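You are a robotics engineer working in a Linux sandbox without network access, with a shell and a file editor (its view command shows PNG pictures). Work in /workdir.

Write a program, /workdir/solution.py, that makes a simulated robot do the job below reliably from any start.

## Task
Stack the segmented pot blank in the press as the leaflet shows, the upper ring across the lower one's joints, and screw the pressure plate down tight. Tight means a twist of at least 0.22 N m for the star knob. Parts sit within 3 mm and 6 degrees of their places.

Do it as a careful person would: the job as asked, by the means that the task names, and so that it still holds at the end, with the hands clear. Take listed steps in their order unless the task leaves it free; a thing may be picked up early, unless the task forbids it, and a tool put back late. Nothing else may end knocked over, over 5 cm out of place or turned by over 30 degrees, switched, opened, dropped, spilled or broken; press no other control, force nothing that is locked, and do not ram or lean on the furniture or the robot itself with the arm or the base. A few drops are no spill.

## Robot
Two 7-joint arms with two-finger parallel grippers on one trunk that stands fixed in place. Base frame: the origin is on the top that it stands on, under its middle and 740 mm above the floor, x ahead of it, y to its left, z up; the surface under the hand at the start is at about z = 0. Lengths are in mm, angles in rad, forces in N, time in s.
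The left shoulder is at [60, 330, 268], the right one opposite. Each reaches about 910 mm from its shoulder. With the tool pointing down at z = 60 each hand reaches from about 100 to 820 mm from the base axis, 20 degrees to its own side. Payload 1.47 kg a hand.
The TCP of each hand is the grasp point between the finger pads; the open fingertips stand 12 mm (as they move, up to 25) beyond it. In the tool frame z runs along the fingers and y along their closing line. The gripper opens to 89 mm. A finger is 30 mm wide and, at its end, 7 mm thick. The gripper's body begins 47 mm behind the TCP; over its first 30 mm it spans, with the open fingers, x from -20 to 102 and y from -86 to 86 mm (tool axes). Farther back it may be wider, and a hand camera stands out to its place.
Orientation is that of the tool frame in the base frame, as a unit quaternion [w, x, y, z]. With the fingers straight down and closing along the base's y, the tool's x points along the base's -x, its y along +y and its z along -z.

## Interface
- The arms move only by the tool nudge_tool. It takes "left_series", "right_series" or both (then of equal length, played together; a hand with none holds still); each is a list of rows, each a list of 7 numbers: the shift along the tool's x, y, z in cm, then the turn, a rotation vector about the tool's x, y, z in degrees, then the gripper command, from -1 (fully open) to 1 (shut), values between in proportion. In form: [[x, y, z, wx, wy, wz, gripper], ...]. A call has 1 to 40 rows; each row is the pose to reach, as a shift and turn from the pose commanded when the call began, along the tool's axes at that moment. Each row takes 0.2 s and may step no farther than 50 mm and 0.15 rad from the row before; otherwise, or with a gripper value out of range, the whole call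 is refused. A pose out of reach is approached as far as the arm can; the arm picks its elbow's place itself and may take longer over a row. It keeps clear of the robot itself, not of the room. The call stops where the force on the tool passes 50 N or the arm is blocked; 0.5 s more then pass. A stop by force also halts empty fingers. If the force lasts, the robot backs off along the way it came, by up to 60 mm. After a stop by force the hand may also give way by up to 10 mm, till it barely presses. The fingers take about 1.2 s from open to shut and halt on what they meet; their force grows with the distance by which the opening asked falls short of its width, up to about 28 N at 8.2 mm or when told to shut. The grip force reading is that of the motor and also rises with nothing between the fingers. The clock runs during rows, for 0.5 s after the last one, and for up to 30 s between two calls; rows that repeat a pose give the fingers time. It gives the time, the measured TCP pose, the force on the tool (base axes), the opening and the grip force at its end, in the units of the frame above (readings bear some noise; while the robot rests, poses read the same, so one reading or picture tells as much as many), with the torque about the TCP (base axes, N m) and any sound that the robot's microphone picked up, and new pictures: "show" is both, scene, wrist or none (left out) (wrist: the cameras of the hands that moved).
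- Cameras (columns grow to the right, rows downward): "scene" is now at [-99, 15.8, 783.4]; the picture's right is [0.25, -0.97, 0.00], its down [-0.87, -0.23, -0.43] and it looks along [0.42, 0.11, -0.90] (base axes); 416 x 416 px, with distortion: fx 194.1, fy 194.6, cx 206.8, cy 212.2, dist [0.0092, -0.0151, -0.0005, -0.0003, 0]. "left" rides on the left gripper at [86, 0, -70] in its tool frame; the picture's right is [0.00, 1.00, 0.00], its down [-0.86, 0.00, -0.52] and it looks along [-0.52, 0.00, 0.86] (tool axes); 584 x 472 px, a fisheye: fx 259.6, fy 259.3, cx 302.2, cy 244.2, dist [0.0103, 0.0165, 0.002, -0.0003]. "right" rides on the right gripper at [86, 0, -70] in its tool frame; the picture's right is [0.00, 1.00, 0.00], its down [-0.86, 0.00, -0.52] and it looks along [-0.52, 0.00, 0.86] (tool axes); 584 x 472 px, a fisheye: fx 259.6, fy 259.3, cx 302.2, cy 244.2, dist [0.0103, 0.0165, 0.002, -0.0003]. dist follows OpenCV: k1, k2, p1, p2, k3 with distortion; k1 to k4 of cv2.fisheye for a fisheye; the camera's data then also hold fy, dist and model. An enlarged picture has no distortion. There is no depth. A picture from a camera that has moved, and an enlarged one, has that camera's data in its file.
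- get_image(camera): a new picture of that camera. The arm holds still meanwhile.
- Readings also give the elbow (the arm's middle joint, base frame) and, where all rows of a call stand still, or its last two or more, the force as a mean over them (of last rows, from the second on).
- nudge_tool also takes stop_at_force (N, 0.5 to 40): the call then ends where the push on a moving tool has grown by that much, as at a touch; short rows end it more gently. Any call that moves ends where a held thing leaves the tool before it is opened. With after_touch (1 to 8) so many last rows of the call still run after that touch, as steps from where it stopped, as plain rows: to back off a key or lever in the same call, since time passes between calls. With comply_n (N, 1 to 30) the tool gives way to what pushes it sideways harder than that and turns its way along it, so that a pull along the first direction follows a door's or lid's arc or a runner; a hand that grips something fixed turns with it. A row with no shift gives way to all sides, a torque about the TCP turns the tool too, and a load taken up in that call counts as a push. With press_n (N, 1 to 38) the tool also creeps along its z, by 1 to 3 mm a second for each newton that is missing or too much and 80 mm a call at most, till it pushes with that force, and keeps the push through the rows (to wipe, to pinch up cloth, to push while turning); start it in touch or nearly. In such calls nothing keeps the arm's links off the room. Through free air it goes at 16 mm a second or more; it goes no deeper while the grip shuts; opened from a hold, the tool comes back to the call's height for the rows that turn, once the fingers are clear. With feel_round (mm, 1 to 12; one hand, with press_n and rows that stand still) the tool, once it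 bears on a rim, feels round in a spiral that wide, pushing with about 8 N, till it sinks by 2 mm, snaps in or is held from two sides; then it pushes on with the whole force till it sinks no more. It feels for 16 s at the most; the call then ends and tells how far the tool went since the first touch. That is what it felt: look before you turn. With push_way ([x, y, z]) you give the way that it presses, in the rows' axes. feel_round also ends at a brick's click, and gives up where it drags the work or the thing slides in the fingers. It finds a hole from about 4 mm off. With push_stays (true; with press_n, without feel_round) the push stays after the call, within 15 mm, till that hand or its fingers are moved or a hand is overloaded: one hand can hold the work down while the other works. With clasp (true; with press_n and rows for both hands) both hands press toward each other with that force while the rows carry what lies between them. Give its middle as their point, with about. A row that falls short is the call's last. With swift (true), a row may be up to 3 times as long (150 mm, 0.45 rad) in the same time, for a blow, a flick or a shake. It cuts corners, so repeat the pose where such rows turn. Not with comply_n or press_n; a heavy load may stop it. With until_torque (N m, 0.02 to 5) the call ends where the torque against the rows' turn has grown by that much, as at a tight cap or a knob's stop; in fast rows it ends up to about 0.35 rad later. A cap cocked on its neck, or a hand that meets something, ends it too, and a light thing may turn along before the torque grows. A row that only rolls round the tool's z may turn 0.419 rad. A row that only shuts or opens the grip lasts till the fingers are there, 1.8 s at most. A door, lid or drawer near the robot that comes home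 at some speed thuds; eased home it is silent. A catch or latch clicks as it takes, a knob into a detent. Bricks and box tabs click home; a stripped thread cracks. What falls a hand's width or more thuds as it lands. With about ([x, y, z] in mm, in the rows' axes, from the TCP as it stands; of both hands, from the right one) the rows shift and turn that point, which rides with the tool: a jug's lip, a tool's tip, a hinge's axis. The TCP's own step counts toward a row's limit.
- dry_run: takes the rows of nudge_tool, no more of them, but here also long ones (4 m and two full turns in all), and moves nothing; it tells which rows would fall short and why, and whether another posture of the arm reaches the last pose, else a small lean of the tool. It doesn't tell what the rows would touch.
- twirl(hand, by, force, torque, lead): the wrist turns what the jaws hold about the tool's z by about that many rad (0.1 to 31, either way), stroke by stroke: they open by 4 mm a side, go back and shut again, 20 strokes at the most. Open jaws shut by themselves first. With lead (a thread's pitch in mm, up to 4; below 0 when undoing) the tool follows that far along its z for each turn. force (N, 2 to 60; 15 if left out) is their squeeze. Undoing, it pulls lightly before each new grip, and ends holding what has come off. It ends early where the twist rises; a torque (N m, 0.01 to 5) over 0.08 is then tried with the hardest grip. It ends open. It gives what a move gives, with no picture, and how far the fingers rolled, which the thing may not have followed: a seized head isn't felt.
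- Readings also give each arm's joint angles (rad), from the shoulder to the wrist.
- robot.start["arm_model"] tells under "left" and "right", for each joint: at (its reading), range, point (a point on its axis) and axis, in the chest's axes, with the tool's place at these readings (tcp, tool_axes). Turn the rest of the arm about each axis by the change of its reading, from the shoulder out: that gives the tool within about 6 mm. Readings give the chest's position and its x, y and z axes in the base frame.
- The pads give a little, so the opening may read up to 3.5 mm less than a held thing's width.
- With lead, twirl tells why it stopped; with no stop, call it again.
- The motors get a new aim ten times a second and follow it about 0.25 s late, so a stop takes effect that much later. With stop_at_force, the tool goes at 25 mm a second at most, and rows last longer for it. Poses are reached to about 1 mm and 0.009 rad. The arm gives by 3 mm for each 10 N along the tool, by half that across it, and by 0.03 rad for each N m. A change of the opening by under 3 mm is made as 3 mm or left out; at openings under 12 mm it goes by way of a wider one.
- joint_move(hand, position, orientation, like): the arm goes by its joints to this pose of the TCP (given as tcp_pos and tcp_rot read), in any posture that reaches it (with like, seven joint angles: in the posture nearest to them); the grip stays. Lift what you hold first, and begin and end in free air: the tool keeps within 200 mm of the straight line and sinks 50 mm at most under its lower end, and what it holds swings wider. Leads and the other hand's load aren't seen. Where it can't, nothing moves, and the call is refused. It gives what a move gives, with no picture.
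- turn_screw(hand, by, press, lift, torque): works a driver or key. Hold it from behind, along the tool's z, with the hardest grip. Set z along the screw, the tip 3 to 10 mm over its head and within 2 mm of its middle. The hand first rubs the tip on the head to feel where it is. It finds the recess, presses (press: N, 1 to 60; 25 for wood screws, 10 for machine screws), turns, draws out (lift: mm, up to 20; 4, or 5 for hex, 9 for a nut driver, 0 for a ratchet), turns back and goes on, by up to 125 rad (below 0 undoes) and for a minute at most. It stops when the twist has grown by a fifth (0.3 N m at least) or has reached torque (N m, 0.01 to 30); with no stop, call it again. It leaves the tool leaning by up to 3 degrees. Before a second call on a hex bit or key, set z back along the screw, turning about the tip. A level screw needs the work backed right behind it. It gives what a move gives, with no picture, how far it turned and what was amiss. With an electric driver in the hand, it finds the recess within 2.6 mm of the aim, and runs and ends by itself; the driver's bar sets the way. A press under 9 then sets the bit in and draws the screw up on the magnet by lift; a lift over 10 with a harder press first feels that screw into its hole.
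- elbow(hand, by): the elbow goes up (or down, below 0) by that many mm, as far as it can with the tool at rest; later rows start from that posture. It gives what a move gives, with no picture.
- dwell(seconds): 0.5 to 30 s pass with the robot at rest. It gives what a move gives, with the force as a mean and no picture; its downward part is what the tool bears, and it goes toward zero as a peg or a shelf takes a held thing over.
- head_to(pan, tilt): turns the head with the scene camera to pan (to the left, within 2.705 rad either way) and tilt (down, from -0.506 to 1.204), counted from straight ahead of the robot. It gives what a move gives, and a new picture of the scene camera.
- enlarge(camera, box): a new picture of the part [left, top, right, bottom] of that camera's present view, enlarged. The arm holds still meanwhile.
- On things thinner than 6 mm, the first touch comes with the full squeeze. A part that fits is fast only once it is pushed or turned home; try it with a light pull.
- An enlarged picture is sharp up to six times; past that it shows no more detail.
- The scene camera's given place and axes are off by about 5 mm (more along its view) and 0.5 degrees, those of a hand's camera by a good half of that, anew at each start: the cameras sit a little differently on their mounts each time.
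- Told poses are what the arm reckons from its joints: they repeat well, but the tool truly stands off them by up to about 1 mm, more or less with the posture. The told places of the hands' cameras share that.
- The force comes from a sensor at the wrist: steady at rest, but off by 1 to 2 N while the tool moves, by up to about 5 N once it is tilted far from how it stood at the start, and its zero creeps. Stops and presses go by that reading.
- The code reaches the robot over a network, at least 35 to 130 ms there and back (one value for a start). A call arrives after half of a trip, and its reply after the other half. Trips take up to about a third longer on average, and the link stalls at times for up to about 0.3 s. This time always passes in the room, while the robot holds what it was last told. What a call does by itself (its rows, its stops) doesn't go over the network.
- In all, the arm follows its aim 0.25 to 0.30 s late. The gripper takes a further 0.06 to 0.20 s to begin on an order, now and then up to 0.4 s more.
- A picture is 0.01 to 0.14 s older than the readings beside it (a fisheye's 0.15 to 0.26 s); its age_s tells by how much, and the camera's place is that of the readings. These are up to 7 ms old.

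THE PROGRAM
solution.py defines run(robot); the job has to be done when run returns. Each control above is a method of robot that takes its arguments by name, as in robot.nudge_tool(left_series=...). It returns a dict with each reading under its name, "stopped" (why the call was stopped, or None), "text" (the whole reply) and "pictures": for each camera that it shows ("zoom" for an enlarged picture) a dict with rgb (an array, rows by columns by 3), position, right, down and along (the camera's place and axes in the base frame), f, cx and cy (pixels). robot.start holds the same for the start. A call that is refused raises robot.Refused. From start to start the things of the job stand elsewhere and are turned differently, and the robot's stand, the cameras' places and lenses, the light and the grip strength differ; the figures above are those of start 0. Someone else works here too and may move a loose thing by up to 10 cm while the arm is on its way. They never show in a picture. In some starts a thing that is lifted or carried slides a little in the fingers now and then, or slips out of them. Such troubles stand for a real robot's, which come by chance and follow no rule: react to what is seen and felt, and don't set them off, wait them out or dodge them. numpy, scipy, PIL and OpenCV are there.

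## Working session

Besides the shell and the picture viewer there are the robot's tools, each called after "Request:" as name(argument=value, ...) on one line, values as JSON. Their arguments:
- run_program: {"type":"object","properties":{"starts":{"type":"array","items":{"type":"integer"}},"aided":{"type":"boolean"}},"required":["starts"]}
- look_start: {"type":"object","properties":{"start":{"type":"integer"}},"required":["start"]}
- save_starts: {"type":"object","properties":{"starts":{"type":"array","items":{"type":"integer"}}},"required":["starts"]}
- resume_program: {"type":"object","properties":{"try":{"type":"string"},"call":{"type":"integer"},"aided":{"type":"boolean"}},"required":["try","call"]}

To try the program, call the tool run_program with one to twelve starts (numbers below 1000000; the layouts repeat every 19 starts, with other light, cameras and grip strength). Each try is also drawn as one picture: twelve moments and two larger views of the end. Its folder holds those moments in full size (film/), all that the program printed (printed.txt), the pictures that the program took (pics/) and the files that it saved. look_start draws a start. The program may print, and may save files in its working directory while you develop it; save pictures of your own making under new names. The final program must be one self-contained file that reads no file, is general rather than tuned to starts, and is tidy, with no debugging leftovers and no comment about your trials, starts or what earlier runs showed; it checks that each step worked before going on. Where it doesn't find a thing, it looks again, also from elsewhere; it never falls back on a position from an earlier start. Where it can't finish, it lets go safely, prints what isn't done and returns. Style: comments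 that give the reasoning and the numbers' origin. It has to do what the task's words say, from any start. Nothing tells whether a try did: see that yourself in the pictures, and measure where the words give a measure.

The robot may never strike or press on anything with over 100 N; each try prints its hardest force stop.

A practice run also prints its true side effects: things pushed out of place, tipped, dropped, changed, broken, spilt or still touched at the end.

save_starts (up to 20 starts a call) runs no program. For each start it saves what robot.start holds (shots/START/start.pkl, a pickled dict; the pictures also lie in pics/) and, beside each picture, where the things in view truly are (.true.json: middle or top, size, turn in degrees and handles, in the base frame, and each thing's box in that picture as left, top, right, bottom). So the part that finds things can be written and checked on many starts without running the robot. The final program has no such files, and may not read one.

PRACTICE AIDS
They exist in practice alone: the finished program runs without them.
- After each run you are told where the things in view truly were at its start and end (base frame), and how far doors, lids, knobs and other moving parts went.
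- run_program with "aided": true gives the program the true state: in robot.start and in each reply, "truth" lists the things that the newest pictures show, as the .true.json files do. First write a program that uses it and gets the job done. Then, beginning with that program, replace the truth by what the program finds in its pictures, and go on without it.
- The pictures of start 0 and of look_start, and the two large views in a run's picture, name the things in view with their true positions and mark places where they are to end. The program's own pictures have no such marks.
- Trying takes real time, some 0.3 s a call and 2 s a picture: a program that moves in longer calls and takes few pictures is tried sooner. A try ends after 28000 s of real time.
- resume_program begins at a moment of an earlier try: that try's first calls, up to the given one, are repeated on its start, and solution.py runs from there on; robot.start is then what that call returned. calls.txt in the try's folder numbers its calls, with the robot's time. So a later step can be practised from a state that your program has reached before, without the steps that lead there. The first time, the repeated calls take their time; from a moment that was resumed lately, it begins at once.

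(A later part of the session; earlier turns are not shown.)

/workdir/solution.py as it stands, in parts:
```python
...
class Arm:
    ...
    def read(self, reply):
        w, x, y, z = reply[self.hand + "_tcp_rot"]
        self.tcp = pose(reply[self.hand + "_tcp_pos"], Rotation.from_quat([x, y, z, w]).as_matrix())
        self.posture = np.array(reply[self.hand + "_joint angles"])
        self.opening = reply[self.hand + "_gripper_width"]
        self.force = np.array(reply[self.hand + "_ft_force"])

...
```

```bash
cd /workdir && cat src/40_motion.py dev/t_survey.py dev/mont.py dev/sol.py
```

```text
# ------------------------------------------------------------------------------------------------
# Moving an arm
# ------------------------------------------------------------------------------------------------
FULL_OPENING = 88.8
NO_LOAD = np.zeros((0, 4))
CAMERA_IN_TOOL = pose((86, 0, -70), np.array([[0, -0.8557, -0.5175], [1, 0, 0], [0, -0.5175, 0.8557]]))

# Upper arm upright, shoulder housing turned backwards, forearm out to the arm's own side: the
# least in the way of the other arm, with the hand 400 mm up.
PARKED = np.array([-2.5, 0.04, 1.3, 1.75, 0.0, 1.7, 0.0])


class Arm:
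    """One arm: its readings, the pose that it was last told, and its ways to move."""

    def __init__(self, rig, hand):
        self.rig, self.hand = rig, hand
        self.kinematics = Kinematics(rig.robot.start, hand)
        self.read(rig.robot.start)
        self.aim = self.tcp.copy()
        self.asked_opening = FULL_OPENING
        self.load = NO_LOAD                 # balls, in the tool frame, that cover what it holds
        self.mount = np.eye(4)              # where its camera truly sits, from where it is told to
        self.lens = rig.robot.start["pictures"][hand]
        self.random = np.random.default_rng(0)

    def read(self, reply):
        w, x, y, z = reply[self.hand + "_tcp_rot"]
        self.tcp = pose(reply[self.hand + "_tcp_pos"], Rotation.from_quat([x, y, z, w]).as_matrix())
        self.posture = np.array(reply[self.hand + "_joint angles"])
        self.opening = reply[self.hand + "_gripper_width"]
        self.force = np.array(reply[self.hand + "_ft_force"])

    @property
    def other(self):
        return self.rig.arms["left" if self.hand == "right" else "right"]

    # Room ---------------------------------------------------------------------------------------
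    def clearances(self, postures, in_tool=None, solids=None, other_posture=None):
        """For each posture, the gap to the robot itself and the gap to the things in the room."""
        if in_tool is None:
            in_tool = np.vstack([hand_balls(self.opening), self.load])
        middles, radii, numbers = self.kinematics.balls(postures, in_tool)
        other_posture = self.other.posture if other_posture is None else other_posture
        others, other_radii, _ = self.other.kinematics.balls(other_posture[None], hand_balls(FULL_OPENING))
        moving = numbers >= 2
        to_robot = np.minimum(own_clearance(middles, radii, numbers), ball_gaps(
            middles[:, moving], radii[moving],
            np.vstack([others[0], MAST_BALLS[:, :3]]), np.r_[other_radii, MAST_BALLS[:, 3]]))
        middles, radii = middles[:, numbers >= 3], radii[numbers >= 3]
        to_room = middles[..., 2].copy()
        low = middles[..., 2] - radii < LEAFLET_TOP + 60        # nothing on the bench is taller
        for solid in self.rig.solids() if solids is None else solids:
            to_room[low] = np.minimum(to_room[low], solid.distance(middles[low]))
        return to_robot, (to_room - radii).min(1)

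    def postures_for(self, poses, in_tool=None, solids=None, room=8.0):
        """The postures at the first pose from which the tool can go on through the other poses.

        They come as (cost, posture), cheapest first, with the other arm taken to be parked. The
        controller keeps some 20 mm from the robot's body: it took nearly all poses with 30 mm by
        the balls and next to none with under 10, and the cost rises steeply between the two.
        """
        kinematics = self.kinematics
        postures = np.vstack([kinematics.seeds(poses[-1]), self.posture])
        costs = np.zeros(len(postures))
        for goal in poses[::-1]:
            solved, reached = kinematics.solve(goal, postures)
            if goal is not poses[-1]:
                reached &= np.abs(solved - postures).max(1) < 1.0
            postures, costs = solved[reached], costs[reached]
            if not len(postures):
                return []
            to_robot, to_room = self.clearances(postures, in_tool, solids, PARKED)
            slack = kinematics.slack(postures)
            costs = np.maximum(costs, 0.25 * np.maximum(0, 45 - to_robot) + 0.1 * np.maximum(0, 25 - to_room)
                               + 20 * np.maximum(0, 0.25 - slack) + 5 * np.maximum(0, 0.7 - postures[:, 3]))
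            fine = (to_robot > 8) & (to_room > room) & (slack > 0.04)
            postures, costs = postures[fine], costs[fine]
            if not len(postures):
                return []
        # Plain postures are best: the elbow up, the wrist not rolled over.
        costs += 0.8 * np.abs(postures[:, 2]) + 0.6 * np.abs(postures[:, 4])
        return [(costs[i], postures[i]) for i in np.argsort(costs)]

    # Long moves, by the joints --------------------------------------------------------------------
    def leg_is_clear(self, start, end, needed):
        count = int(np.max(np.abs(end - start) * [30, 30, 20, 20, 10, 10, 6])) + 2   # steps of about 20 mm
        gaps = self.clearances(np.linspace(start, end, count))
        return all(gap.min() >= least for gap, least in zip(gaps, needed))

    def route(self, goal, direct):
        """Postures to pass through on a clear way to the goal: straight, or by one or two more."""
        start = self.posture
        needed = [min(want, gap.min() - 3) for want, gap in zip((28, 18), self.clearances(np.array([start, goal])))]
        if direct and self.leg_is_clear(start, goal, needed):
            return [goal]
        routes = []
        for rise in (50, 100, 160, 250):
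            ends = np.array([start, goal, (start + goal) / 2])
            raised, reached = self.kinematics.solve(shifted(self.kinematics.tool_poses(ends), rise * UP), ends)
            routes += [[raised[i] for i in pick] for pick in ([0], [1], [2], [0, 1]) if reached[pick].all()]
        spread = 0.3 + 0.25 * np.abs(goal - start)
        for _ in range(150):
            ends = [start + (goal - start) * self.random.uniform(low, low + 0.5) for low in (0, 0.5)]
            routes.append([end + spread * self.random.normal(size=7) for end in ends][self.random.integers(2):])
        routes = [route for route in routes if self.kinematics.slack(np.array(route)).min() > 0.1]
        routes.sort(key=lambda route: norm(np.diff([start, *route, goal], axis=0) * [3, 3, 2, 2, 1, 1, 0.3]).sum()
                    + 0.5 * len(route))
        for route in routes if direct else routes[self.random.integers(1, 6):]:
            stops = [start, *route, goal]
            if all(self.leg_is_clear(a, b, needed) for a, b in zip(stops, stops[1:])):
                return stops[1:]
        raise Trouble(f"the {self.hand} arm finds no clear way")

    def joint_leg(self, posture):
        """One leg, halved until the tool keeps well within what joint_move allows it to stray."""
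        path = self.kinematics.tool_poses(np.linspace(self.posture, posture, 12))
        places = path[:, :3, 3]
        strays = norm(places - np.linspace(places[0], places[-1], 12)).max()
        if strays > 130 or places[:, 2].min() < min(places[0, 2], places[-1, 2]) - 30:
            self.joint_leg((self.posture + posture) / 2)
            return self.joint_leg(posture)
        x, y, z, w = Rotation.from_matrix(path[-1, :3, :3]).as_quat().tolist()
        reply = self.rig.call("joint_move", hand=self.hand, position=places[-1].tolist(),
                              orientation=[w, x, y, z], like=posture.tolist())
        self.aim = self.tcp.copy() if reply["stopped"] else path[-1]
        if reply["stopped"]:
            raise Trouble(f"the {self.hand} arm was stopped on its way: {reply['stopped']}")

    def travel(self, posture):
        for attempt in range(4):
            try:
                for stop in self.route(posture, direct=attempt == 0):
                    self.joint_leg(stop)
                return
            except self.rig.robot.Refused as refusal:
                reason = refusal
        raise Trouble(f"the {self.hand} arm may not go there: {reason}")

    def travel_to(self, goal):
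        """Goes to a pose in free air, in the plainest posture that is near at hand."""
        options = self.postures_for([goal])
        if not options:
            raise Trouble(f"the {self.hand} arm cannot reach a pose")
        self.travel(min(options, key=lambda option: option[0] + 0.3 * norm(option[1] - self.posture))[1])

    def park(self):
        if np.abs(self.posture - PARKED).max() > 0.45:
            self.travel(PARKED)

    # Short moves, along straight lines ------------------------------------------------------------
    def rows(self, goal, step):
        shift = self.aim[:3, :3].T @ (goal[:3, 3] - self.aim[:3, 3])
        twist = turn_between(self.aim[:3, :3], goal[:3, :3])
        count = int(max(norm(shift) / step, norm(twist) / 0.12)) + 1
        grip = 1 - 2 * self.asked_opening / FULL_OPENING
        return [[*(shift * share / 10).tolist(), *np.degrees(twist * share).tolist(), grip]
                for share in np.linspace(0, 1, min(count, 39) + 1)[1:]]

    def can_move(self, goal):
        reply = self.rig.robot.dry_run(**{self.hand + "_series": self.rows(goal, 30)})
        return "fall short" not in reply["text"]

    def move(self, goal, guard=None, step=30.0, **options):
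        """Goes straight to the goal, or to a touch of that many N; tells whether it was stopped."""
        if guard:
            options["stop_at_force"] = guard
        reply = self.rig.call("nudge_tool", show="none", **{self.hand + "_series": self.rows(goal, step)}, **options)
        lost = reply["stopped"] or norm(self.tcp[:3, 3] - goal[:3, 3]) > 4
        # A stop leaves the commanded pose where the tool got to. The commanded axes are known
        # better than they read, unless the stop came in the middle of a turn.
        turned = norm(turn_between(self.tcp[:3, :3], goal[:3, :3])) > 0.02
        self.aim = pose(self.tcp[:3, 3], (self.tcp if turned else goal)[:3, :3]) if lost else goal.copy()
        return bool(lost)

    def shift(self, by, **options):
        return self.move(shifted(self.aim, by), **options)

    def settle(self, place, **options):
        """Takes out the joints' dead band (about 0.5 mm at the tool) with small level moves."""
        for _ in range(3):
            error = (place - self.tcp[:3, 3]) * [1, 1, 0]
            if norm(error) < 0.4 or self.shift(0.8 * error, **options):
                break

    def set_opening(self, opening):
        self.asked_opening = opening
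        self.move(self.aim)

    # Seeing ---------------------------------------------------------------------------------------
    def look(self, points=None):
        """A picture from the hand's camera: all of its view, or enlarged round the given points."""
        if points is None:
            picture = self.rig.robot.get_image(camera=self.hand)["pictures"][self.hand]
        else:
            pixels = project(self.lens, self.tcp @ CAMERA_IN_TOOL, points)
            height, width = self.lens["rgb"].shape[:2]
            low = np.clip(pixels.min(0), 0, [width - 40, height - 40])
            high = np.clip(pixels.max(0), low + 40, [width, height])
            picture = self.rig.robot.enlarge(camera=self.hand, box=[int(v) for v in (*low, *high)])["pictures"]["zoom"]
        return View(picture, self.mount, hand_solids(self.tcp, self.opening))


class Rig:
    def __init__(self, robot):
        self.robot=robot; self.arms={}
        for h in HANDS: self.arms[h]=Arm(self,h)
        self.fixed=[Prism(rectangle(400,900,-1200,1200),0,265),Prism(rectangle(-100,900,-1200,1200),0,110)]
    def solids(self): return self.fixed
    def call(self,name,**kw):
        r=getattr(self.robot,name)(**kw)
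        for a in self.arms.values(): a.read(r)
        if name=='joint_move': print(r['t'],kw['hand'],np.round(kw['position']),np.round(kw['like'],2),self.arms[kw['hand']].posture,r['stopped'])
        return r
def camera_at(x,y,z,side,lean):
    T=pose((0,0,0),tool_axes(side,lean)); return shifted(T,np.array([x,y,z])-(T@CAMERA_IN_TOOL)[:3,3])
def run(robot):
    rig=Rig(robot); L,R=rig.arms['left'],rig.arms['right']
    leaf=np.array([t for t in robot.start['truth'] if t['name']=='leaflet'][0]['centre'])
    R.park()
    for arm,s in ((L,1),(R,-1)):
        for y in (130,480):
            arm.travel_to(camera_at(270,s*y,440,np.pi,-0.3)); arm.look()
            if y==130 and s*leaf[1]>0:
                arm.travel_to(pose([leaf[0]-240,leaf[1],340],tool_axes(np.pi+s*0.0,0.2)) if abs(leaf[1]-s*330)>70 else pose([leaf[0]-240,leaf[1]-s*60,340],tool_axes(np.pi,0.2)))
                arm.look([[leaf[0]-96+v*.45,leaf[1]+u,v*.89] for u in (-200,200) for v in (90,260)])
        arm.park()
    arm=L if leaf[1]>0 else R
import cv2, numpy as np, sys
def mont(ims, cols):
    h=max(i.shape[0] for i in ims); w=max(i.shape[1] for i in ims)
    rows=(len(ims)+cols-1)//cols
    M=np.zeros((rows*h,cols*w,3),np.uint8)
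    for k,i in enumerate(ims):
        M[k//cols*h:k//cols*h+i.shape[0],k%cols*w:k%cols*w+i.shape[1]]=i
    return M
if __name__=='__main__':
    out=sys.argv[1]; cols=int(sys.argv[2]); sc=float(sys.argv[3])
    cv2.imwrite(out,mont([cv2.resize(cv2.imread(f),None,fx=sc,fy=sc,interpolation=cv2.INTER_CUBIC if sc>1 else cv2.INTER_AREA) for f in sys.argv[4:]],cols))
"""Stacks the segmented pot blank in the press and screws the pressure plate down.

Lengths are in mm, angles in rad, forces in N, all in the base frame unless said otherwise.
"""
import cv2
import numpy as np
from scipy.spatial.transform import Rotation

# ------------------------------------------------------------------------------------------------
# The kit, as measured in close pictures from several sides
# ------------------------------------------------------------------------------------------------
SEG_LENGTH, SEG_WIDTH, SEG_HEIGHT = 71.0, 24.0, 22.0
RING_RADIUS = 50.0                      # from the rod to a segment's middle, and to a label's
LABEL_SIZE = (14.0, 36.0)
BOARD_HALF, BOARD_TOP = 95.0, 18.0
FENCE_HEIGHT = 2.5                      # the sloped walls of the channel that takes the lower ring
ROD_RADIUS, ROD_TOP, ROD_PITCH = 5.0, 108.0, 1.5
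PLATE_RADIUS, PLATE_THICK, HUB_RADIUS, HUB_TOP, PLATE_BORE = 66.0, 12.0, 20.0, 32.0, 5.4
KNOB_HEIGHT, KNOB_WIDTH = 24.0, 40.0    # the width is that across two pairs of its six lobes
LEAFLET_HALF, LEAFLET_DEPTH, LEAFLET_TOP, LEAFLET_LEAN = 210.0, 193.0, 265.0, 0.47

# The leaflet: pairs go in this order on their labels, then in the same order on top, where each
# wood lies 30 degrees anticlockwise (from above) of its lower self, across a joint.
WOODS = ("walnut", "maple", "padauk")
UPPER_TURN = np.radians(30)

HANDS = ("left", "right")
UP = np.array([0.0, 0.0, 1.0])


class Trouble(Exception):
    """A step went wrong; it may be tried again."""


# ------------------------------------------------------------------------------------------------
# Geometry
# ------------------------------------------------------------------------------------------------
def turn(vector):
    return Rotation.from_rotvec(vector).as_matrix()


def turn_z(angle):
    return turn([0.0, 0.0, angle])


def turn_between(a, b):
    """The rotation vector that takes the axes a to the axes b, given along a."""
    return Rotation.from_matrix(a.T @ b).as_rotvec()


def wrap(angle, period=2 * np.pi):
    return (angle + period / 2) % period - period / 2


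def heading(angle):
    return np.array([np.cos(angle), np.sin(angle), 0.0])


def azimuth(vector):
    return np.arctan2(vector[1], vector[0])


def norm(vectors):
    return np.linalg.norm(vectors, axis=-1)


def unit(vectors):
    return vectors / (norm(vectors)[..., None] + 1e-12)


def pose(place=(0.0, 0.0, 0.0), axes=np.eye(3)):
    matrix = np.eye(4)
    matrix[:3, :3], matrix[:3, 3] = axes, place
    return matrix


def level_pose(x, y, z, yaw):
    return pose((x, y, z), turn_z(yaw))


def shifted(matrix, by):
    return pose(by) @ matrix


def inverse(matrix):
    return np.linalg.inv(matrix)


def apply(matrix, points):
    return np.asarray(points, float) @ matrix[:3, :3].T + matrix[:3, 3]


def tool_axes(camera_side, lean=0.0):
    """Fingers down, the camera towards that azimuth, the body leaning to the camera's side."""
    return turn_z(camera_side) @ np.diag([1.0, -1.0, -1.0]) @ turn([0.0, -lean, 0.0])


def rectangle(x0, x1, y0, y1):
    return np.array([[x0, y0], [x1, y0], [x1, y1], [x0, y1]], float)


def circle(radius, corners=36):
    angles = np.arange(corners) * 2 * np.pi / corners
    return np.c_[radius * np.cos(angles), radius * np.sin(angles)]


def at_height(outline, z):
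    return np.c_[outline, np.full(len(outline), z)]


class Prism:
    """A convex, anticlockwise outline drawn out from one height to another, set at a pose."""

    def __init__(self, outline, bottom, top, frame=np.eye(4)):
        self.outline, self.bottom, self.top, self.frame = outline, bottom, top, frame
        sides = np.roll(outline, -1, axis=0) - outline
        normals = unit(np.c_[sides[:, 1], -sides[:, 0]])
        self.normals = np.vstack([at_height(normals, 0.0), UP, -UP])
        self.offsets = np.r_[(normals * outline).sum(1), top, -bottom]

    def moved(self, frame):
        return Prism(self.outline, self.bottom, self.top, frame @ self.frame)

    def corners(self):
        return apply(self.frame, np.vstack([at_height(self.outline, z) for z in (self.bottom, self.top)]))

    def distance(self, points):
        """Distance from the nearest face's plane: exact over a face, too small past an edge."""
        return (apply(inverse(self.frame), points) @ self.normals.T - self.offsets).max(-1)

    def hides(self, eye, points, shrink):
        """Whether the lines of sight from the eye to the points pass through the shrunk prism."""
        back = inverse(self.frame)
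        eye, points = apply(back, eye), apply(back, points)
        rates = (points - eye) @ self.normals.T
        rates[np.abs(rates) < 1e-9] = 1e-9
        crossings = (self.offsets - shrink - self.normals @ eye) / rates
        enter = np.where(rates < 0, crossings, 0.0).max(1)
        leave = np.where(rates > 0, crossings, 1.0).min(1)
        return np.maximum(enter, 0.0) < np.minimum(leave, 1.0)


# ------------------------------------------------------------------------------------------------
# The arm's kinematics and its bulk
# ------------------------------------------------------------------------------------------------
# Balls that cover the links, read off pictures of the arm: the link's number, the middle (from the
# shoulder, with all joints at zero and the arm upright) and the radius. The left arm is the
# mirror image.
LINK_BALLS = np.array([
    (0, 0, 0, -262, 62), (0, -65, 0, -240, 35), (0, 0, 0, -215, 48), (0, 0, 0, -175, 48),
    (0, 0, 0, -135, 48), (0, 0, 0, -95, 48), (0, 0, 0, -55, 48),
    (1, 0, 0, 0, 50), (1, 0, 45, 0, 48),
    (2, 0, 92, 0, 46), (2, 0, 88, 55, 44), (2, 0, 68, 110, 48), (2, 0, 15, 150, 52),
    (3, 0, 0, 205, 45), (3, 20, 0, 255, 48), (3, 52, -10, 293, 48),
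    (4, 52, -72, 293, 44), (4, 25, -68, 345, 42), (4, 0, -38, 400, 44), (4, -25, 0, 450, 42),
    (5, -25, 0, 500, 38), (5, -25, 0, 545, 36), (5, -25, 0, 590, 36), (5, -25, 0, 635, 40),
    (6, -25, 30, 635, 38), (6, -65, 25, 640, 40), (6, -101, 0, 640, 44), (6, -101, 0, 690, 42)], float)

# The same for the gripper, in the tool frame: its body, the camera with its shroud, and one
# finger with its linkage, whose y counts from the pad's face.
BODY_BALLS = np.array([
    (0, 0, -140, 42), (0, 14, -105, 39), (0, -14, -105, 39), (0, 30, -70, 23), (0, -30, -70, 23),
    (30, 25, -72, 25), (30, -25, -72, 25), (55, 0, -85, 34), (82, 0, -80, 24)], float)
FINGER_BALLS = np.array([
    (11, 4, 20, 5), (-11, 4, 20, 5), (0, 5, 19, 6), (0, 7, 5, 9), (0, 8, -15, 12), (0, 25, -33, 11),
    (0, 42, -45, 10)], float)

TIP = 25.0      # the fingertips stand this far beyond the TCP at openings under 45 mm


def hand_balls(opening):
    finger = FINGER_BALLS + [0, opening / 2, 0, 0]
    return np.vstack([BODY_BALLS, finger, finger * [1, -1, 1, 1]])


def ball_gaps(a, a_radii, b, b_radii):
    """The least gap between two sets of balls, for each of many postures."""
    squares = (a ** 2).sum(-1)[..., :, None] + (b ** 2).sum(-1)[..., None, :] - 2 * a @ np.swapaxes(b, -1, -2)
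    return (np.sqrt(np.maximum(squares, 0.0)) - a_radii[:, None] - b_radii).min((-1, -2))


class Kinematics:
    """One arm's chain, worked out for many postures (rows of seven joint angles) at once."""

    def __init__(self, start, hand):
        model = start["arm_model"][hand]
        chest = pose(start["chest position"], np.array(start["chest axes"]).T)
        self.limits = np.array(model["range"])
        self.points = apply(chest, model["point"])
        self.axes = unit(np.array(model["axis"]) @ chest[:3, :3].T)
        self.shoulder = self.points[0].copy()
        self.sense = np.sign(self.axes[0, 2])       # the left arm's roll joints count the other way
        # Refer everything to the posture with all joints at zero.
        to_zero = self.links(-np.array([model["at"]]))[0]
        self.tool = to_zero[7] @ chest @ pose(model["tcp"], Rotation.from_matrix(
            np.array(model["tool_axes"]).T).as_matrix())
        self.points = np.array([apply(link, point) for link, point in zip(to_zero, self.points)])
        self.axes = np.array([link[:3, :3] @ axis for link, axis in zip(to_zero, self.axes)])

    def links(self, postures):
        frames = np.tile(np.eye(4), (len(postures), 8, 1, 1))
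        for i, (point, axis) in enumerate(zip(self.points, self.axes)):
            cross = np.cross(np.eye(3), axis)
            angles = postures[:, i, None, None]
            step = frames[:, i + 1]
            step[:, :3, :3] += np.sin(angles) * cross + (1 - np.cos(angles)) * (cross @ cross)
            step[:, :3, 3] = point - step[:, :3, :3] @ point
            frames[:, i + 1] = frames[:, i] @ step
        return frames

    def tool_poses(self, postures):
        return self.links(postures)[:, 7] @ self.tool

    def solve(self, goals, postures, rounds=30):
        """Damped least squares from the given postures; also tells which of them got there."""
        postures = np.array(postures, float)
        goals = np.broadcast_to(goals, (len(postures), 4, 4))
        for _ in range(rounds):
            links = self.links(postures)
            tools = links[:, 7] @ self.tool
            axes = np.einsum("nijk,ik->nij", links[:, :7, :3, :3], self.axes)
            points = np.einsum("nijk,ik->nij", links[:, :7, :3, :3], self.points) + links[:, :7, :3, 3]
            twist = Rotation.from_matrix(goals[:, :3, :3] @ np.swapaxes(tools[:, :3, :3], 1, 2)).as_rotvec()
            errors = np.c_[(goals[:, :3, 3] - tools[:, :3, 3]) / 300, twist]    # 300 mm weigh as 1 rad
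            if np.abs(errors).max() < 1e-4:
                break
            rates = np.concatenate([np.cross(axes, tools[:, None, :3, 3] - points) / 300, axes], axis=2)
            square = np.swapaxes(rates, 1, 2) @ rates + 1e-3 * np.eye(6)
            steps = (rates @ np.linalg.solve(square, errors[..., None]))[..., 0]
            postures += steps * np.minimum(1, 0.5 / (np.abs(steps).max(1, keepdims=True) + 1e-9))
            postures[:, ::2] = wrap(postures[:, ::2])
        return postures, (np.abs(errors).max(1) < 1e-3) & (self.slack(postures) > 0)

    def slack(self, postures):
        """How far each posture is from its nearest joint limit."""
        return np.minimum(postures - self.limits[:, 0], self.limits[:, 1] - postures).min(-1)

    def seeds(self, goal):
        """Postures to search from: the elbow up or swung aside, the wrist plain or rolled over."""
        towards = azimuth(goal[:3, 3] - self.shoulder)
        wrist = towards - azimuth(goal[:3, 0])
        seeds = [(towards - swing, tip, swing, 2.0, roll, 0.9, wrist + roll)
                 for swing, tip in ((0, 0.1), (0.6, 0.6), (-0.6, 0.6), (1.2, 0.9), (-1.2, 0.9),
                                    (1.0, -0.6), (-1.0, -0.6))
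                 for roll in (0, 1.2, -1.2, 2.5, -2.5)]
        seeds = np.array(seeds)
        seeds[:, ::2] = wrap(self.sense * seeds[:, ::2])
        return seeds

    def balls(self, postures, in_tool):
        """Middles and radii of the links' balls and then of those given in the tool frame."""
        links = self.links(postures)
        numbers = np.r_[LINK_BALLS[:, 0].astype(int), np.full(len(in_tool), 7)]
        middles = np.vstack([LINK_BALLS[:, 1:4] * [1, self.sense, 1] + self.shoulder,
                             apply(self.tool, in_tool[:, :3])])
        frames = links[:, numbers]
        middles = np.einsum("nbjk,bk->nbj", frames[..., :3, :3], middles) + frames[..., :3, 3]
        return middles, np.r_[LINK_BALLS[:, 4], in_tool[:, 3]], numbers


# The head's mast: its foot, and the bar that leans back from there.
MAST_BALLS = np.array([(0, 0, 0, 45)] + [(15 - 0.265 * z, 0, 55 + z, 27) for z in range(0, 680, 35)], float)


def own_clearance(middles, radii, numbers):
    """The gap between the far end of an arm and its near end, for each posture."""
    gaps = [ball_gaps(middles[:, far], radii[far], middles[:, near], radii[near])
            for far, near in ((numbers >= 5, numbers <= 2), (numbers == 7, (numbers == 3) | (numbers == 4)),
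                              (numbers == 4, numbers <= 1))]
    return np.min(gaps, axis=0)
```

```bash
cd /workdir && cat dev/fitlib.py dev/meas2.py dev/lay.py; ls runs/009_start0 runs/009_start0/pics; cat runs/009_start0/calls.txt; cat runs/009_start0/pics/*zoom*.json; python -c "
import pickle
s=pickle.load(open('shots/3/start.pkl','rb'))
print(s.keys())
for k,p in s['pictures'].items(): print(k,{a:(b if a!='rgb' else b.shape) for a,b in p.items()})
"; nproc; free -g
```

```text
import sys; sys.path.insert(0,'/workdir/dev')
from base import *
from scipy.optimize import least_squares
from mont import mont
np.set_printoptions(precision=3,suppress=True,linewidth=170)
def corrected(pic,m):
    C=np.c_[pic['right'],pic['down'],pic['along']]
    u,_,vt=np.linalg.svd(C); C=u@vt
    C2=C@Rot.from_rotvec(m[3:6]).as_matrix()
    return dict(pic,position=pic['position']+C@m[:3],right=C2[:,0],down=C2[:,1],along=C2[:,2])
def line(a,b,n,trim=0.12):
    a,b=np.array(a,float),np.array(b,float); t=np.linspace(trim,1-trim,n)[:,None]
    return np.c_[a+(b-a)*t,np.tile((b-a)/np.linalg.norm(b-a),(n,1))]
def poly(V,n,trim=.12): return np.vstack([line(V[i],V[(i+1)%len(V)],n,trim) for i in range(len(V))])
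def circle(c,r,z,n):
    a=np.arange(n)*2*np.pi/n
    return np.c_[c[0]+r*np.cos(a),c[1]+r*np.sin(a),np.full(n,z),-np.sin(a),np.cos(a),np.zeros(n)]
def hexa(ap,z): return [[ap/np.cos(np.pi/6)*np.cos(a),ap/np.cos(np.pi/6)*np.sin(a),z] for a in np.radians(np.arange(6)*60+30)]
def place(E,R,t): return np.c_[E[:,:3]@R.T+t,E[:,3:]@R.T]
def measure(pic,E,rng):
    if 'img' not in pic: pic['img']=cv2.GaussianBlur(np.sqrt(pic['rgb'].astype(np.float32)),(0,0),0.8)
    p=project(pic,E[:,:3]); t=project(pic,E[:,:3]+0.1*E[:,3:])-p; t/=np.linalg.norm(t,axis=1)[:,None]; n=np.c_[-t[:,1],t[:,0]]
    s=np.arange(-rng-1,rng+1.01,0.5)
    prof=0
    for k in (-2,0,2):
        xy=(p[:,None]+n[:,None]*s[None,:,None]+k*t[:,None]).astype(np.float32)
        prof=prof+cv2.remap(pic['img'],xy[...,0],xy[...,1],cv2.INTER_LINEAR,borderMode=cv2.BORDER_REPLICATE)/3
    g=np.linalg.norm(prof[:,2:]-prof[:,:-2],axis=2); s=s[1:-1]
    i=np.clip((g*np.exp(-.5*(s/rng/1.2)**2)).argmax(1),1,len(s)-2); r=np.arange(len(p))
    a,b,c=g[r,i-1],g[r,i],g[r,i+1]; d=s[i]+0.5*np.clip(0.5*(a-c)/(a-2*b+c-1e-9),-1,1)
    H,W=pic['rgb'].shape[:2]
    ok=(b>0.25)&(p[:,0]>4)&(p[:,1]>4)&(p[:,0]<W-5)&(p[:,1]<H-5)
    return p+n*d[:,None],n,ok
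def fit(pics,model,x0,free,rngs,mount=None):
    # x0: dict; model(x,pic)->edges
    x=dict(x0)
    def cam(x,p): return corrected(p,np.array([x['m%d'%i] for i in range(6)]))
    for p in pics: p['img']=cv2.GaussianBlur(np.sqrt(p['rgb'].astype(np.float32)),(0,0),0.8)
    for rng in rngs:
        M=[measure(cam(x,p),model(x,p),rng) for p in pics]
        def res(v):
            y=dict(x,**dict(zip(free,v)))
            return np.concatenate([(((project(cam(y,p),model(y,p)[:,:3])-q)*n).sum(1))[ok] for p,(q,n,ok) in zip(pics,M)]+[[y['m%d'%i]/(3 if i<3 else .005) for i in range(6)]])
        r=least_squares(res,[x[k] for k in free],loss='cauchy',f_scale=max(.5,rng/4),x_scale='jac',max_nfev=15)
        x.update(zip(free,r.x)); print(rng,np.median(np.abs(r.fun)).round(2),len(r.fun))
    print({k:round(float(v),4 if abs(v)<.1 else 2) for k,v in x.items()})
    ims=[]
    for p in pics:
        im=cv2.resize(p['rgb'][...,::-1],None,fx=1.5,fy=1.5,interpolation=cv2.INTER_CUBIC)
        for u,v in project(cam(x,p),model(x,p)[:,:3]): cv2.circle(im,(int((u+.5)*1.5),int((v+.5)*1.5)),1,(255,255,0),-1)
        ims.append(im)
    return x,ims
from fitlib import *
L=pickle.load(open('runs/004_start0/log.pkl','rb'))
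x0=pickle.load(open('dev/x0.pkl','rb')); M={k:v for k,v in x0.items() if k[0]=='m'}
Z=[r['pictures']['zoom'] for t,r in L if t=='seg']
def seg(x,pic):
    l,w=x['l']/2,x['w']/2; s=l-2*w*np.tan(x['mit'])
    V=np.array([[-l,-w],[l,-w],[s,w],[-s,w]])*[1,x['sg']]
    R=rz(x['a']); t=np.array([x['x'],x['y'],0]); cam=R.T@(pic['position']-t); E=[]
    for i in range(4):
        a,b=V[i],V[(i+1)%4]; n=np.array([b[1]-a[1],a[0]-b[0]])*x['sg']
        z=x['z0'] if (V[i]*0+x['cam'][id(pic['rgb'])][:2]-a)@n>0 else x['z1']
        E.append(line([*a,z],[*b,z],12))
    return place(np.vstack(E),R,t)
out=[]
for P,(X,Y,A) in ((Z[:5],(423,31,-40)),(Z[5:],(352,35,-105))):
  for sg in (1,-1):
    cam={id(p['rgb']):rz(np.radians(A)).T@(p['position']-[X,Y,0]) for p in P}
    x=dict(M,x=X,y=Y,a=np.radians(A),l=71,w=24,mit=np.pi/6,z0=1,z1=22,sg=sg)
    f=lambda x,p:seg(dict(x,cam=cam),p)
    x,ims=fit(P,f,x,['x','y','a'],[10,6])
    x,ims=fit(P,f,x,['x','y','a','l','w','mit','z0','z1'],[5,3,2])
    print(np.degrees(x['a']))
Z=[r['pictures']['zoom'] for t,r in L if t=='plate']
def plate(x,p): c=[x['x'],x['y']]; return np.vstack([circle(c,x['r'],x['z'],60),circle(c,x['hr'],x['hz'],30),circle(c,x['br'],x['hz'],20)])
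x=dict(M,x=311,y=-281,r=64.5,z=11,hr=18,hz=32,br=5.5)
x,ims=fit(Z,plate,x,list(x)[6:],[8,5,3,2]); out+=[ims[1]]
Z=[r['pictures']['zoom'] for t,r in L if t=='knob']
def lobes(x,r,e,z,n):
    a=np.arange(n)*2*np.pi/n; f=lambda a:np.c_[x['x']+(r+e*np.cos(6*(a-x['a'])))*np.cos(a),x['y']+(r+e*np.cos(6*(a-x['a'])))*np.sin(a),np.full(n,z)]
    P=f(a); T=f(a+1e-3)-P; return np.c_[P,T/np.linalg.norm(T,axis=1)[:,None]]
def knob(x,p): return np.vstack([lobes(x,x['r'],x['e'],x['z'],72),lobes(x,x['hr'],x['he'],x['z'],36)])
x=dict(M,x=408,y=349,a=np.radians(141),r=19.5,e=1,z=24,hr=6,he=.3)
x,ims=fit(Z,knob,x,list(x)[6:],[14,8,5,3,2]); out+=[ims[1]]; print(np.degrees(x['a']))
cv2.imwrite('dev/m.png',mont(out,2))
import json,pickle,numpy as np
for s in range(19):
    T={}
    for c in ['scene','left','right']:
        for t in json.load(open(f'shots/{s}/pics/000_{c}.true.json'))['things']:
            T[(t['name'],tuple(t['centre']))]=t
    d=pickle.load(open(f'shots/{s}/start.pkl','rb'))
    print(s,len(T),d['left_tcp_pos'],d['right_tcp_pos'],d['head pan, tilt'],d['chest position'])
    print('   ',' '.join(f"{k[0][:3]}({k[1][0]:.0f},{k[1][1]:.0f},{t['yaw']:.0f})" for k,t in sorted(T.items())))
    o=[(k,t['size']) for k,t in T.items() if 'segment' not in k[0]]
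    if s<3: print(o)
runs/009_start0:
calls.txt
film
film.png
pics
printed.txt
solution.py

runs/009_start0/pics:
000_left.json
000_left.png
000_right.json
000_right.png
000_scene.json
000_scene.png
004_left.json
004_left.png
006_zoom.json
006_zoom.png
009_left.json
009_left.png
014_right.json
014_right.png
017_right.json
017_right.png
1 5.1 s joint_move
2 6.4 s joint_move
3 6.5 s get_image
4 7.8 s joint_move
5 7.9 s enlarge
6 14.8 s joint_move
7 14.9 s get_image
8 18.8 s joint_move
9 21.3 s joint_move
10 23.7 s joint_move
11 23.8 s get_image
12 30.5 s joint_move
13 30.6 s get_image
14 34.4 s joint_move
{"position": [292.5, 220.5, 391.1], "right": [-0.0022, 1.0, -0.0035], "down": [0.7403, 0.0039, 0.6723], "along": [0.6723, -0.001, -0.7403], "f": 524.5, "cx": 293.7, "cy": 177.7, "age_s": 0.19}dict_keys(['stopped', 'text', 't', 'left_tcp_pos', 'left_tcp_rot', 'left_ft_force', 'left_wrist_torque', 'left_gripper_width', 'left_finger_force', 'left_joint angles', 'left_elbow', 'right_tcp_pos', 'right_tcp_rot', 'right_ft_force', 'right_wrist_torque', 'right_gripper_width', 'right_finger_force', 'right_joint angles', 'right_elbow', 'chest position', 'chest axes', 'head pan, tilt', 'pictures', 'arm_model'])
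scene {'position': array([-105.3,   16.6,  778.8]), 'right': array([ 0.2898, -0.9571,  0.    ]), 'down': array([-0.892 , -0.2701, -0.3624]), 'along': array([ 0.3468,  0.105 , -0.932 ]), 'f': 202.1, 'cx': 206.8, 'cy': 212.2, 'fy': 202.5, 'dist': array([ 0.0092, -0.0151, -0.0005, -0.0003,  0.    ]), 'model': 'radial', 'age_s': 0.042, 'rgb': (416, 416, 3)}
right {'position': array([375.7, -27.3, 393.4]), 'right': array([-1.6e-03,  1.0e+00, -2.0e-04]), 'down': array([0.856 , 0.0015, 0.5171]), 'along': array([ 5.171e-01,  7.000e-04, -8.560e-01]), 'f': 259.6, 'cx': 302.2, 'cy': 244.2, 'fy': 259.3, 'dist': array([ 0.0103,  0.0165,  0.002 , -0.0003]), 'model': 'fisheye', 'age_s': 0.228, 'rgb': (472, 584, 3)}
left {'position': array([290.3, 270.1, 423.1]), 'right': array([-3.8e-03,  1.0e+00,  7.0e-04]), 'down': array([0.8556, 0.0028, 0.5176]), 'along': array([ 0.5176,  0.0026, -0.8556]), 'f': 259.6, 'cx': 302.2, 'cy': 244.2, 'fy': 259.3, 'dist': array([ 0.0103,  0.0165,  0.002 , -0.0003]), 'model': 'fisheye', 'age_s': 0.225, 'rgb': (472, 584, 3)}
2
               total        used        free      shared  buff/cache   available
Mem:               3           0           3           0           0           3
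Swap:              0           0           0
```

```bash
cd /workdir && ls runs/009_start0/pics/*.png runs/009_start2/pics/*.png && python dev/mont.py dev/m.png 4 0.8 $(ls runs/009_start0/pics/*.png)
```

```text
runs/009_start0/pics/000_left.png
runs/009_start0/pics/000_right.png
runs/009_start0/pics/000_scene.png
runs/009_start0/pics/004_left.png
runs/009_start0/pics/006_zoom.png
runs/009_start0/pics/009_left.png
runs/009_start0/pics/014_right.png
runs/009_start0/pics/017_right.png
runs/009_start2/pics/000_left.png
runs/009_start2/pics/000_right.png
runs/009_start2/pics/000_scene.png
runs/009_start2/pics/003_left.png
runs/009_start2/pics/006_left.png
runs/009_start2/pics/011_right.png
runs/009_start2/pics/013_zoom.png
runs/009_start2/pics/016_right.png
```

View /workdir/dev/m.png

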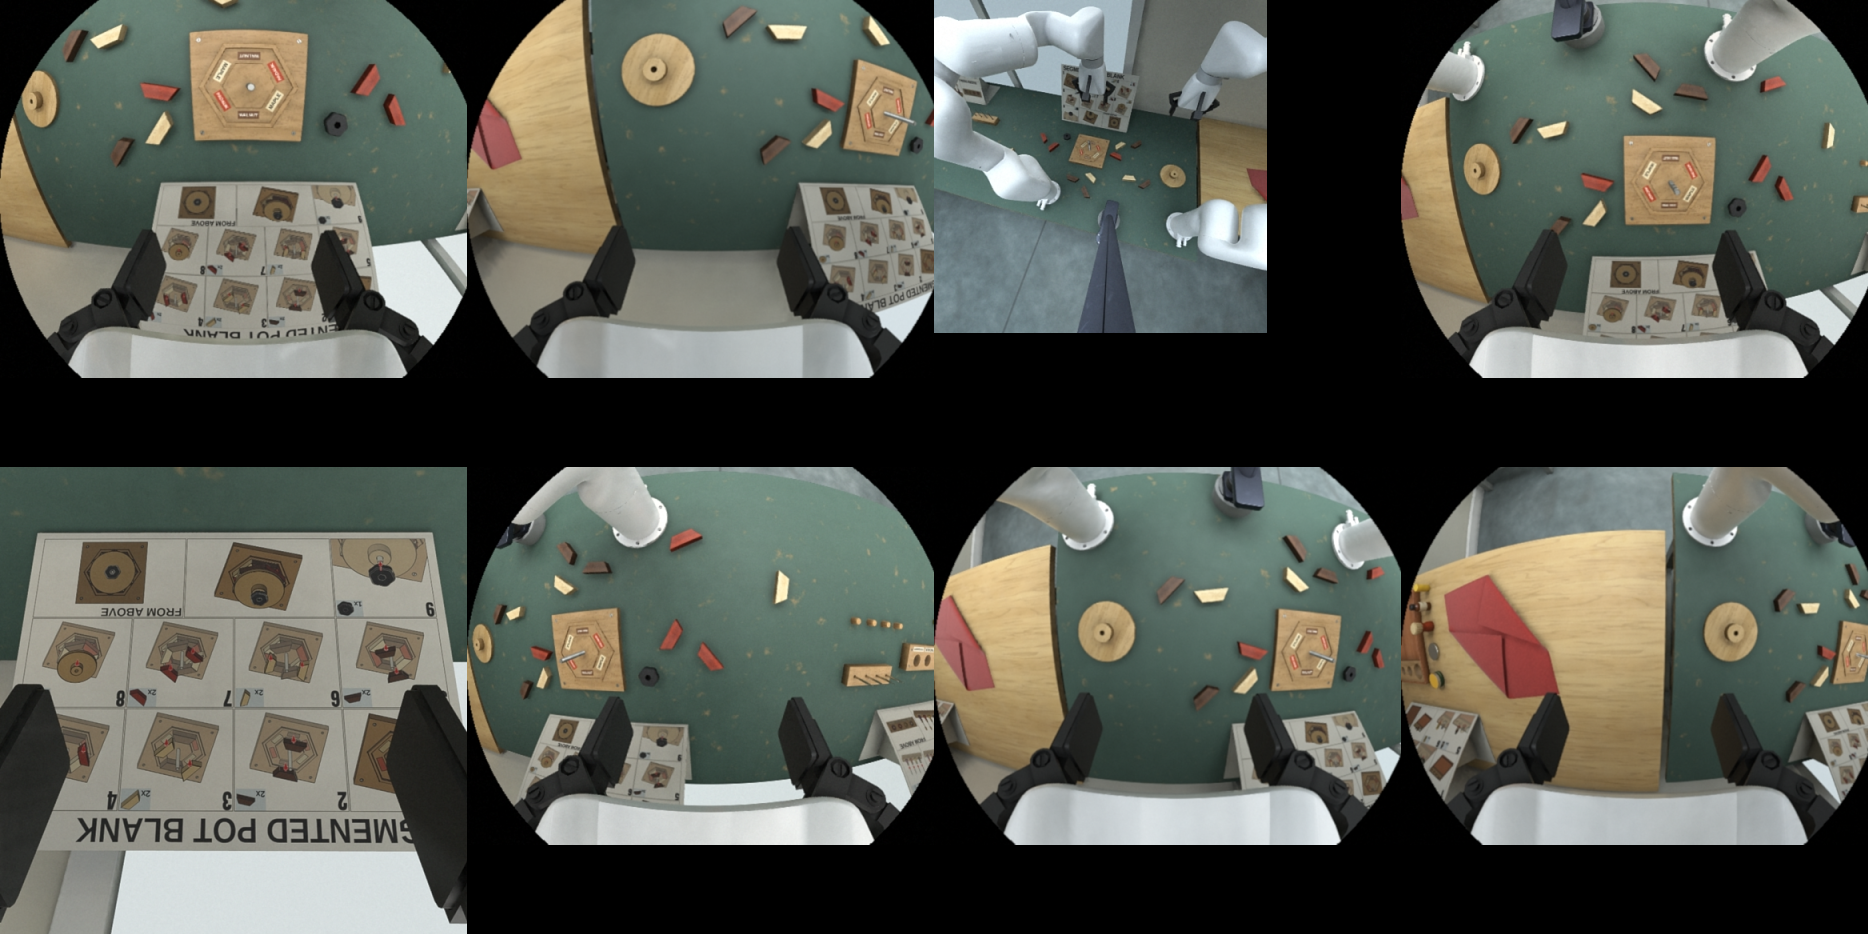

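```bash
cd /workdir && sed -i '/if name==.joint_move.: print/d' dev/t_survey.py && cat src/[0-9]*.py dev/t_survey.py > solution.py && python -c "import ast;ast.parse(open('solution.py').read())"
```

```text
(no output)
```

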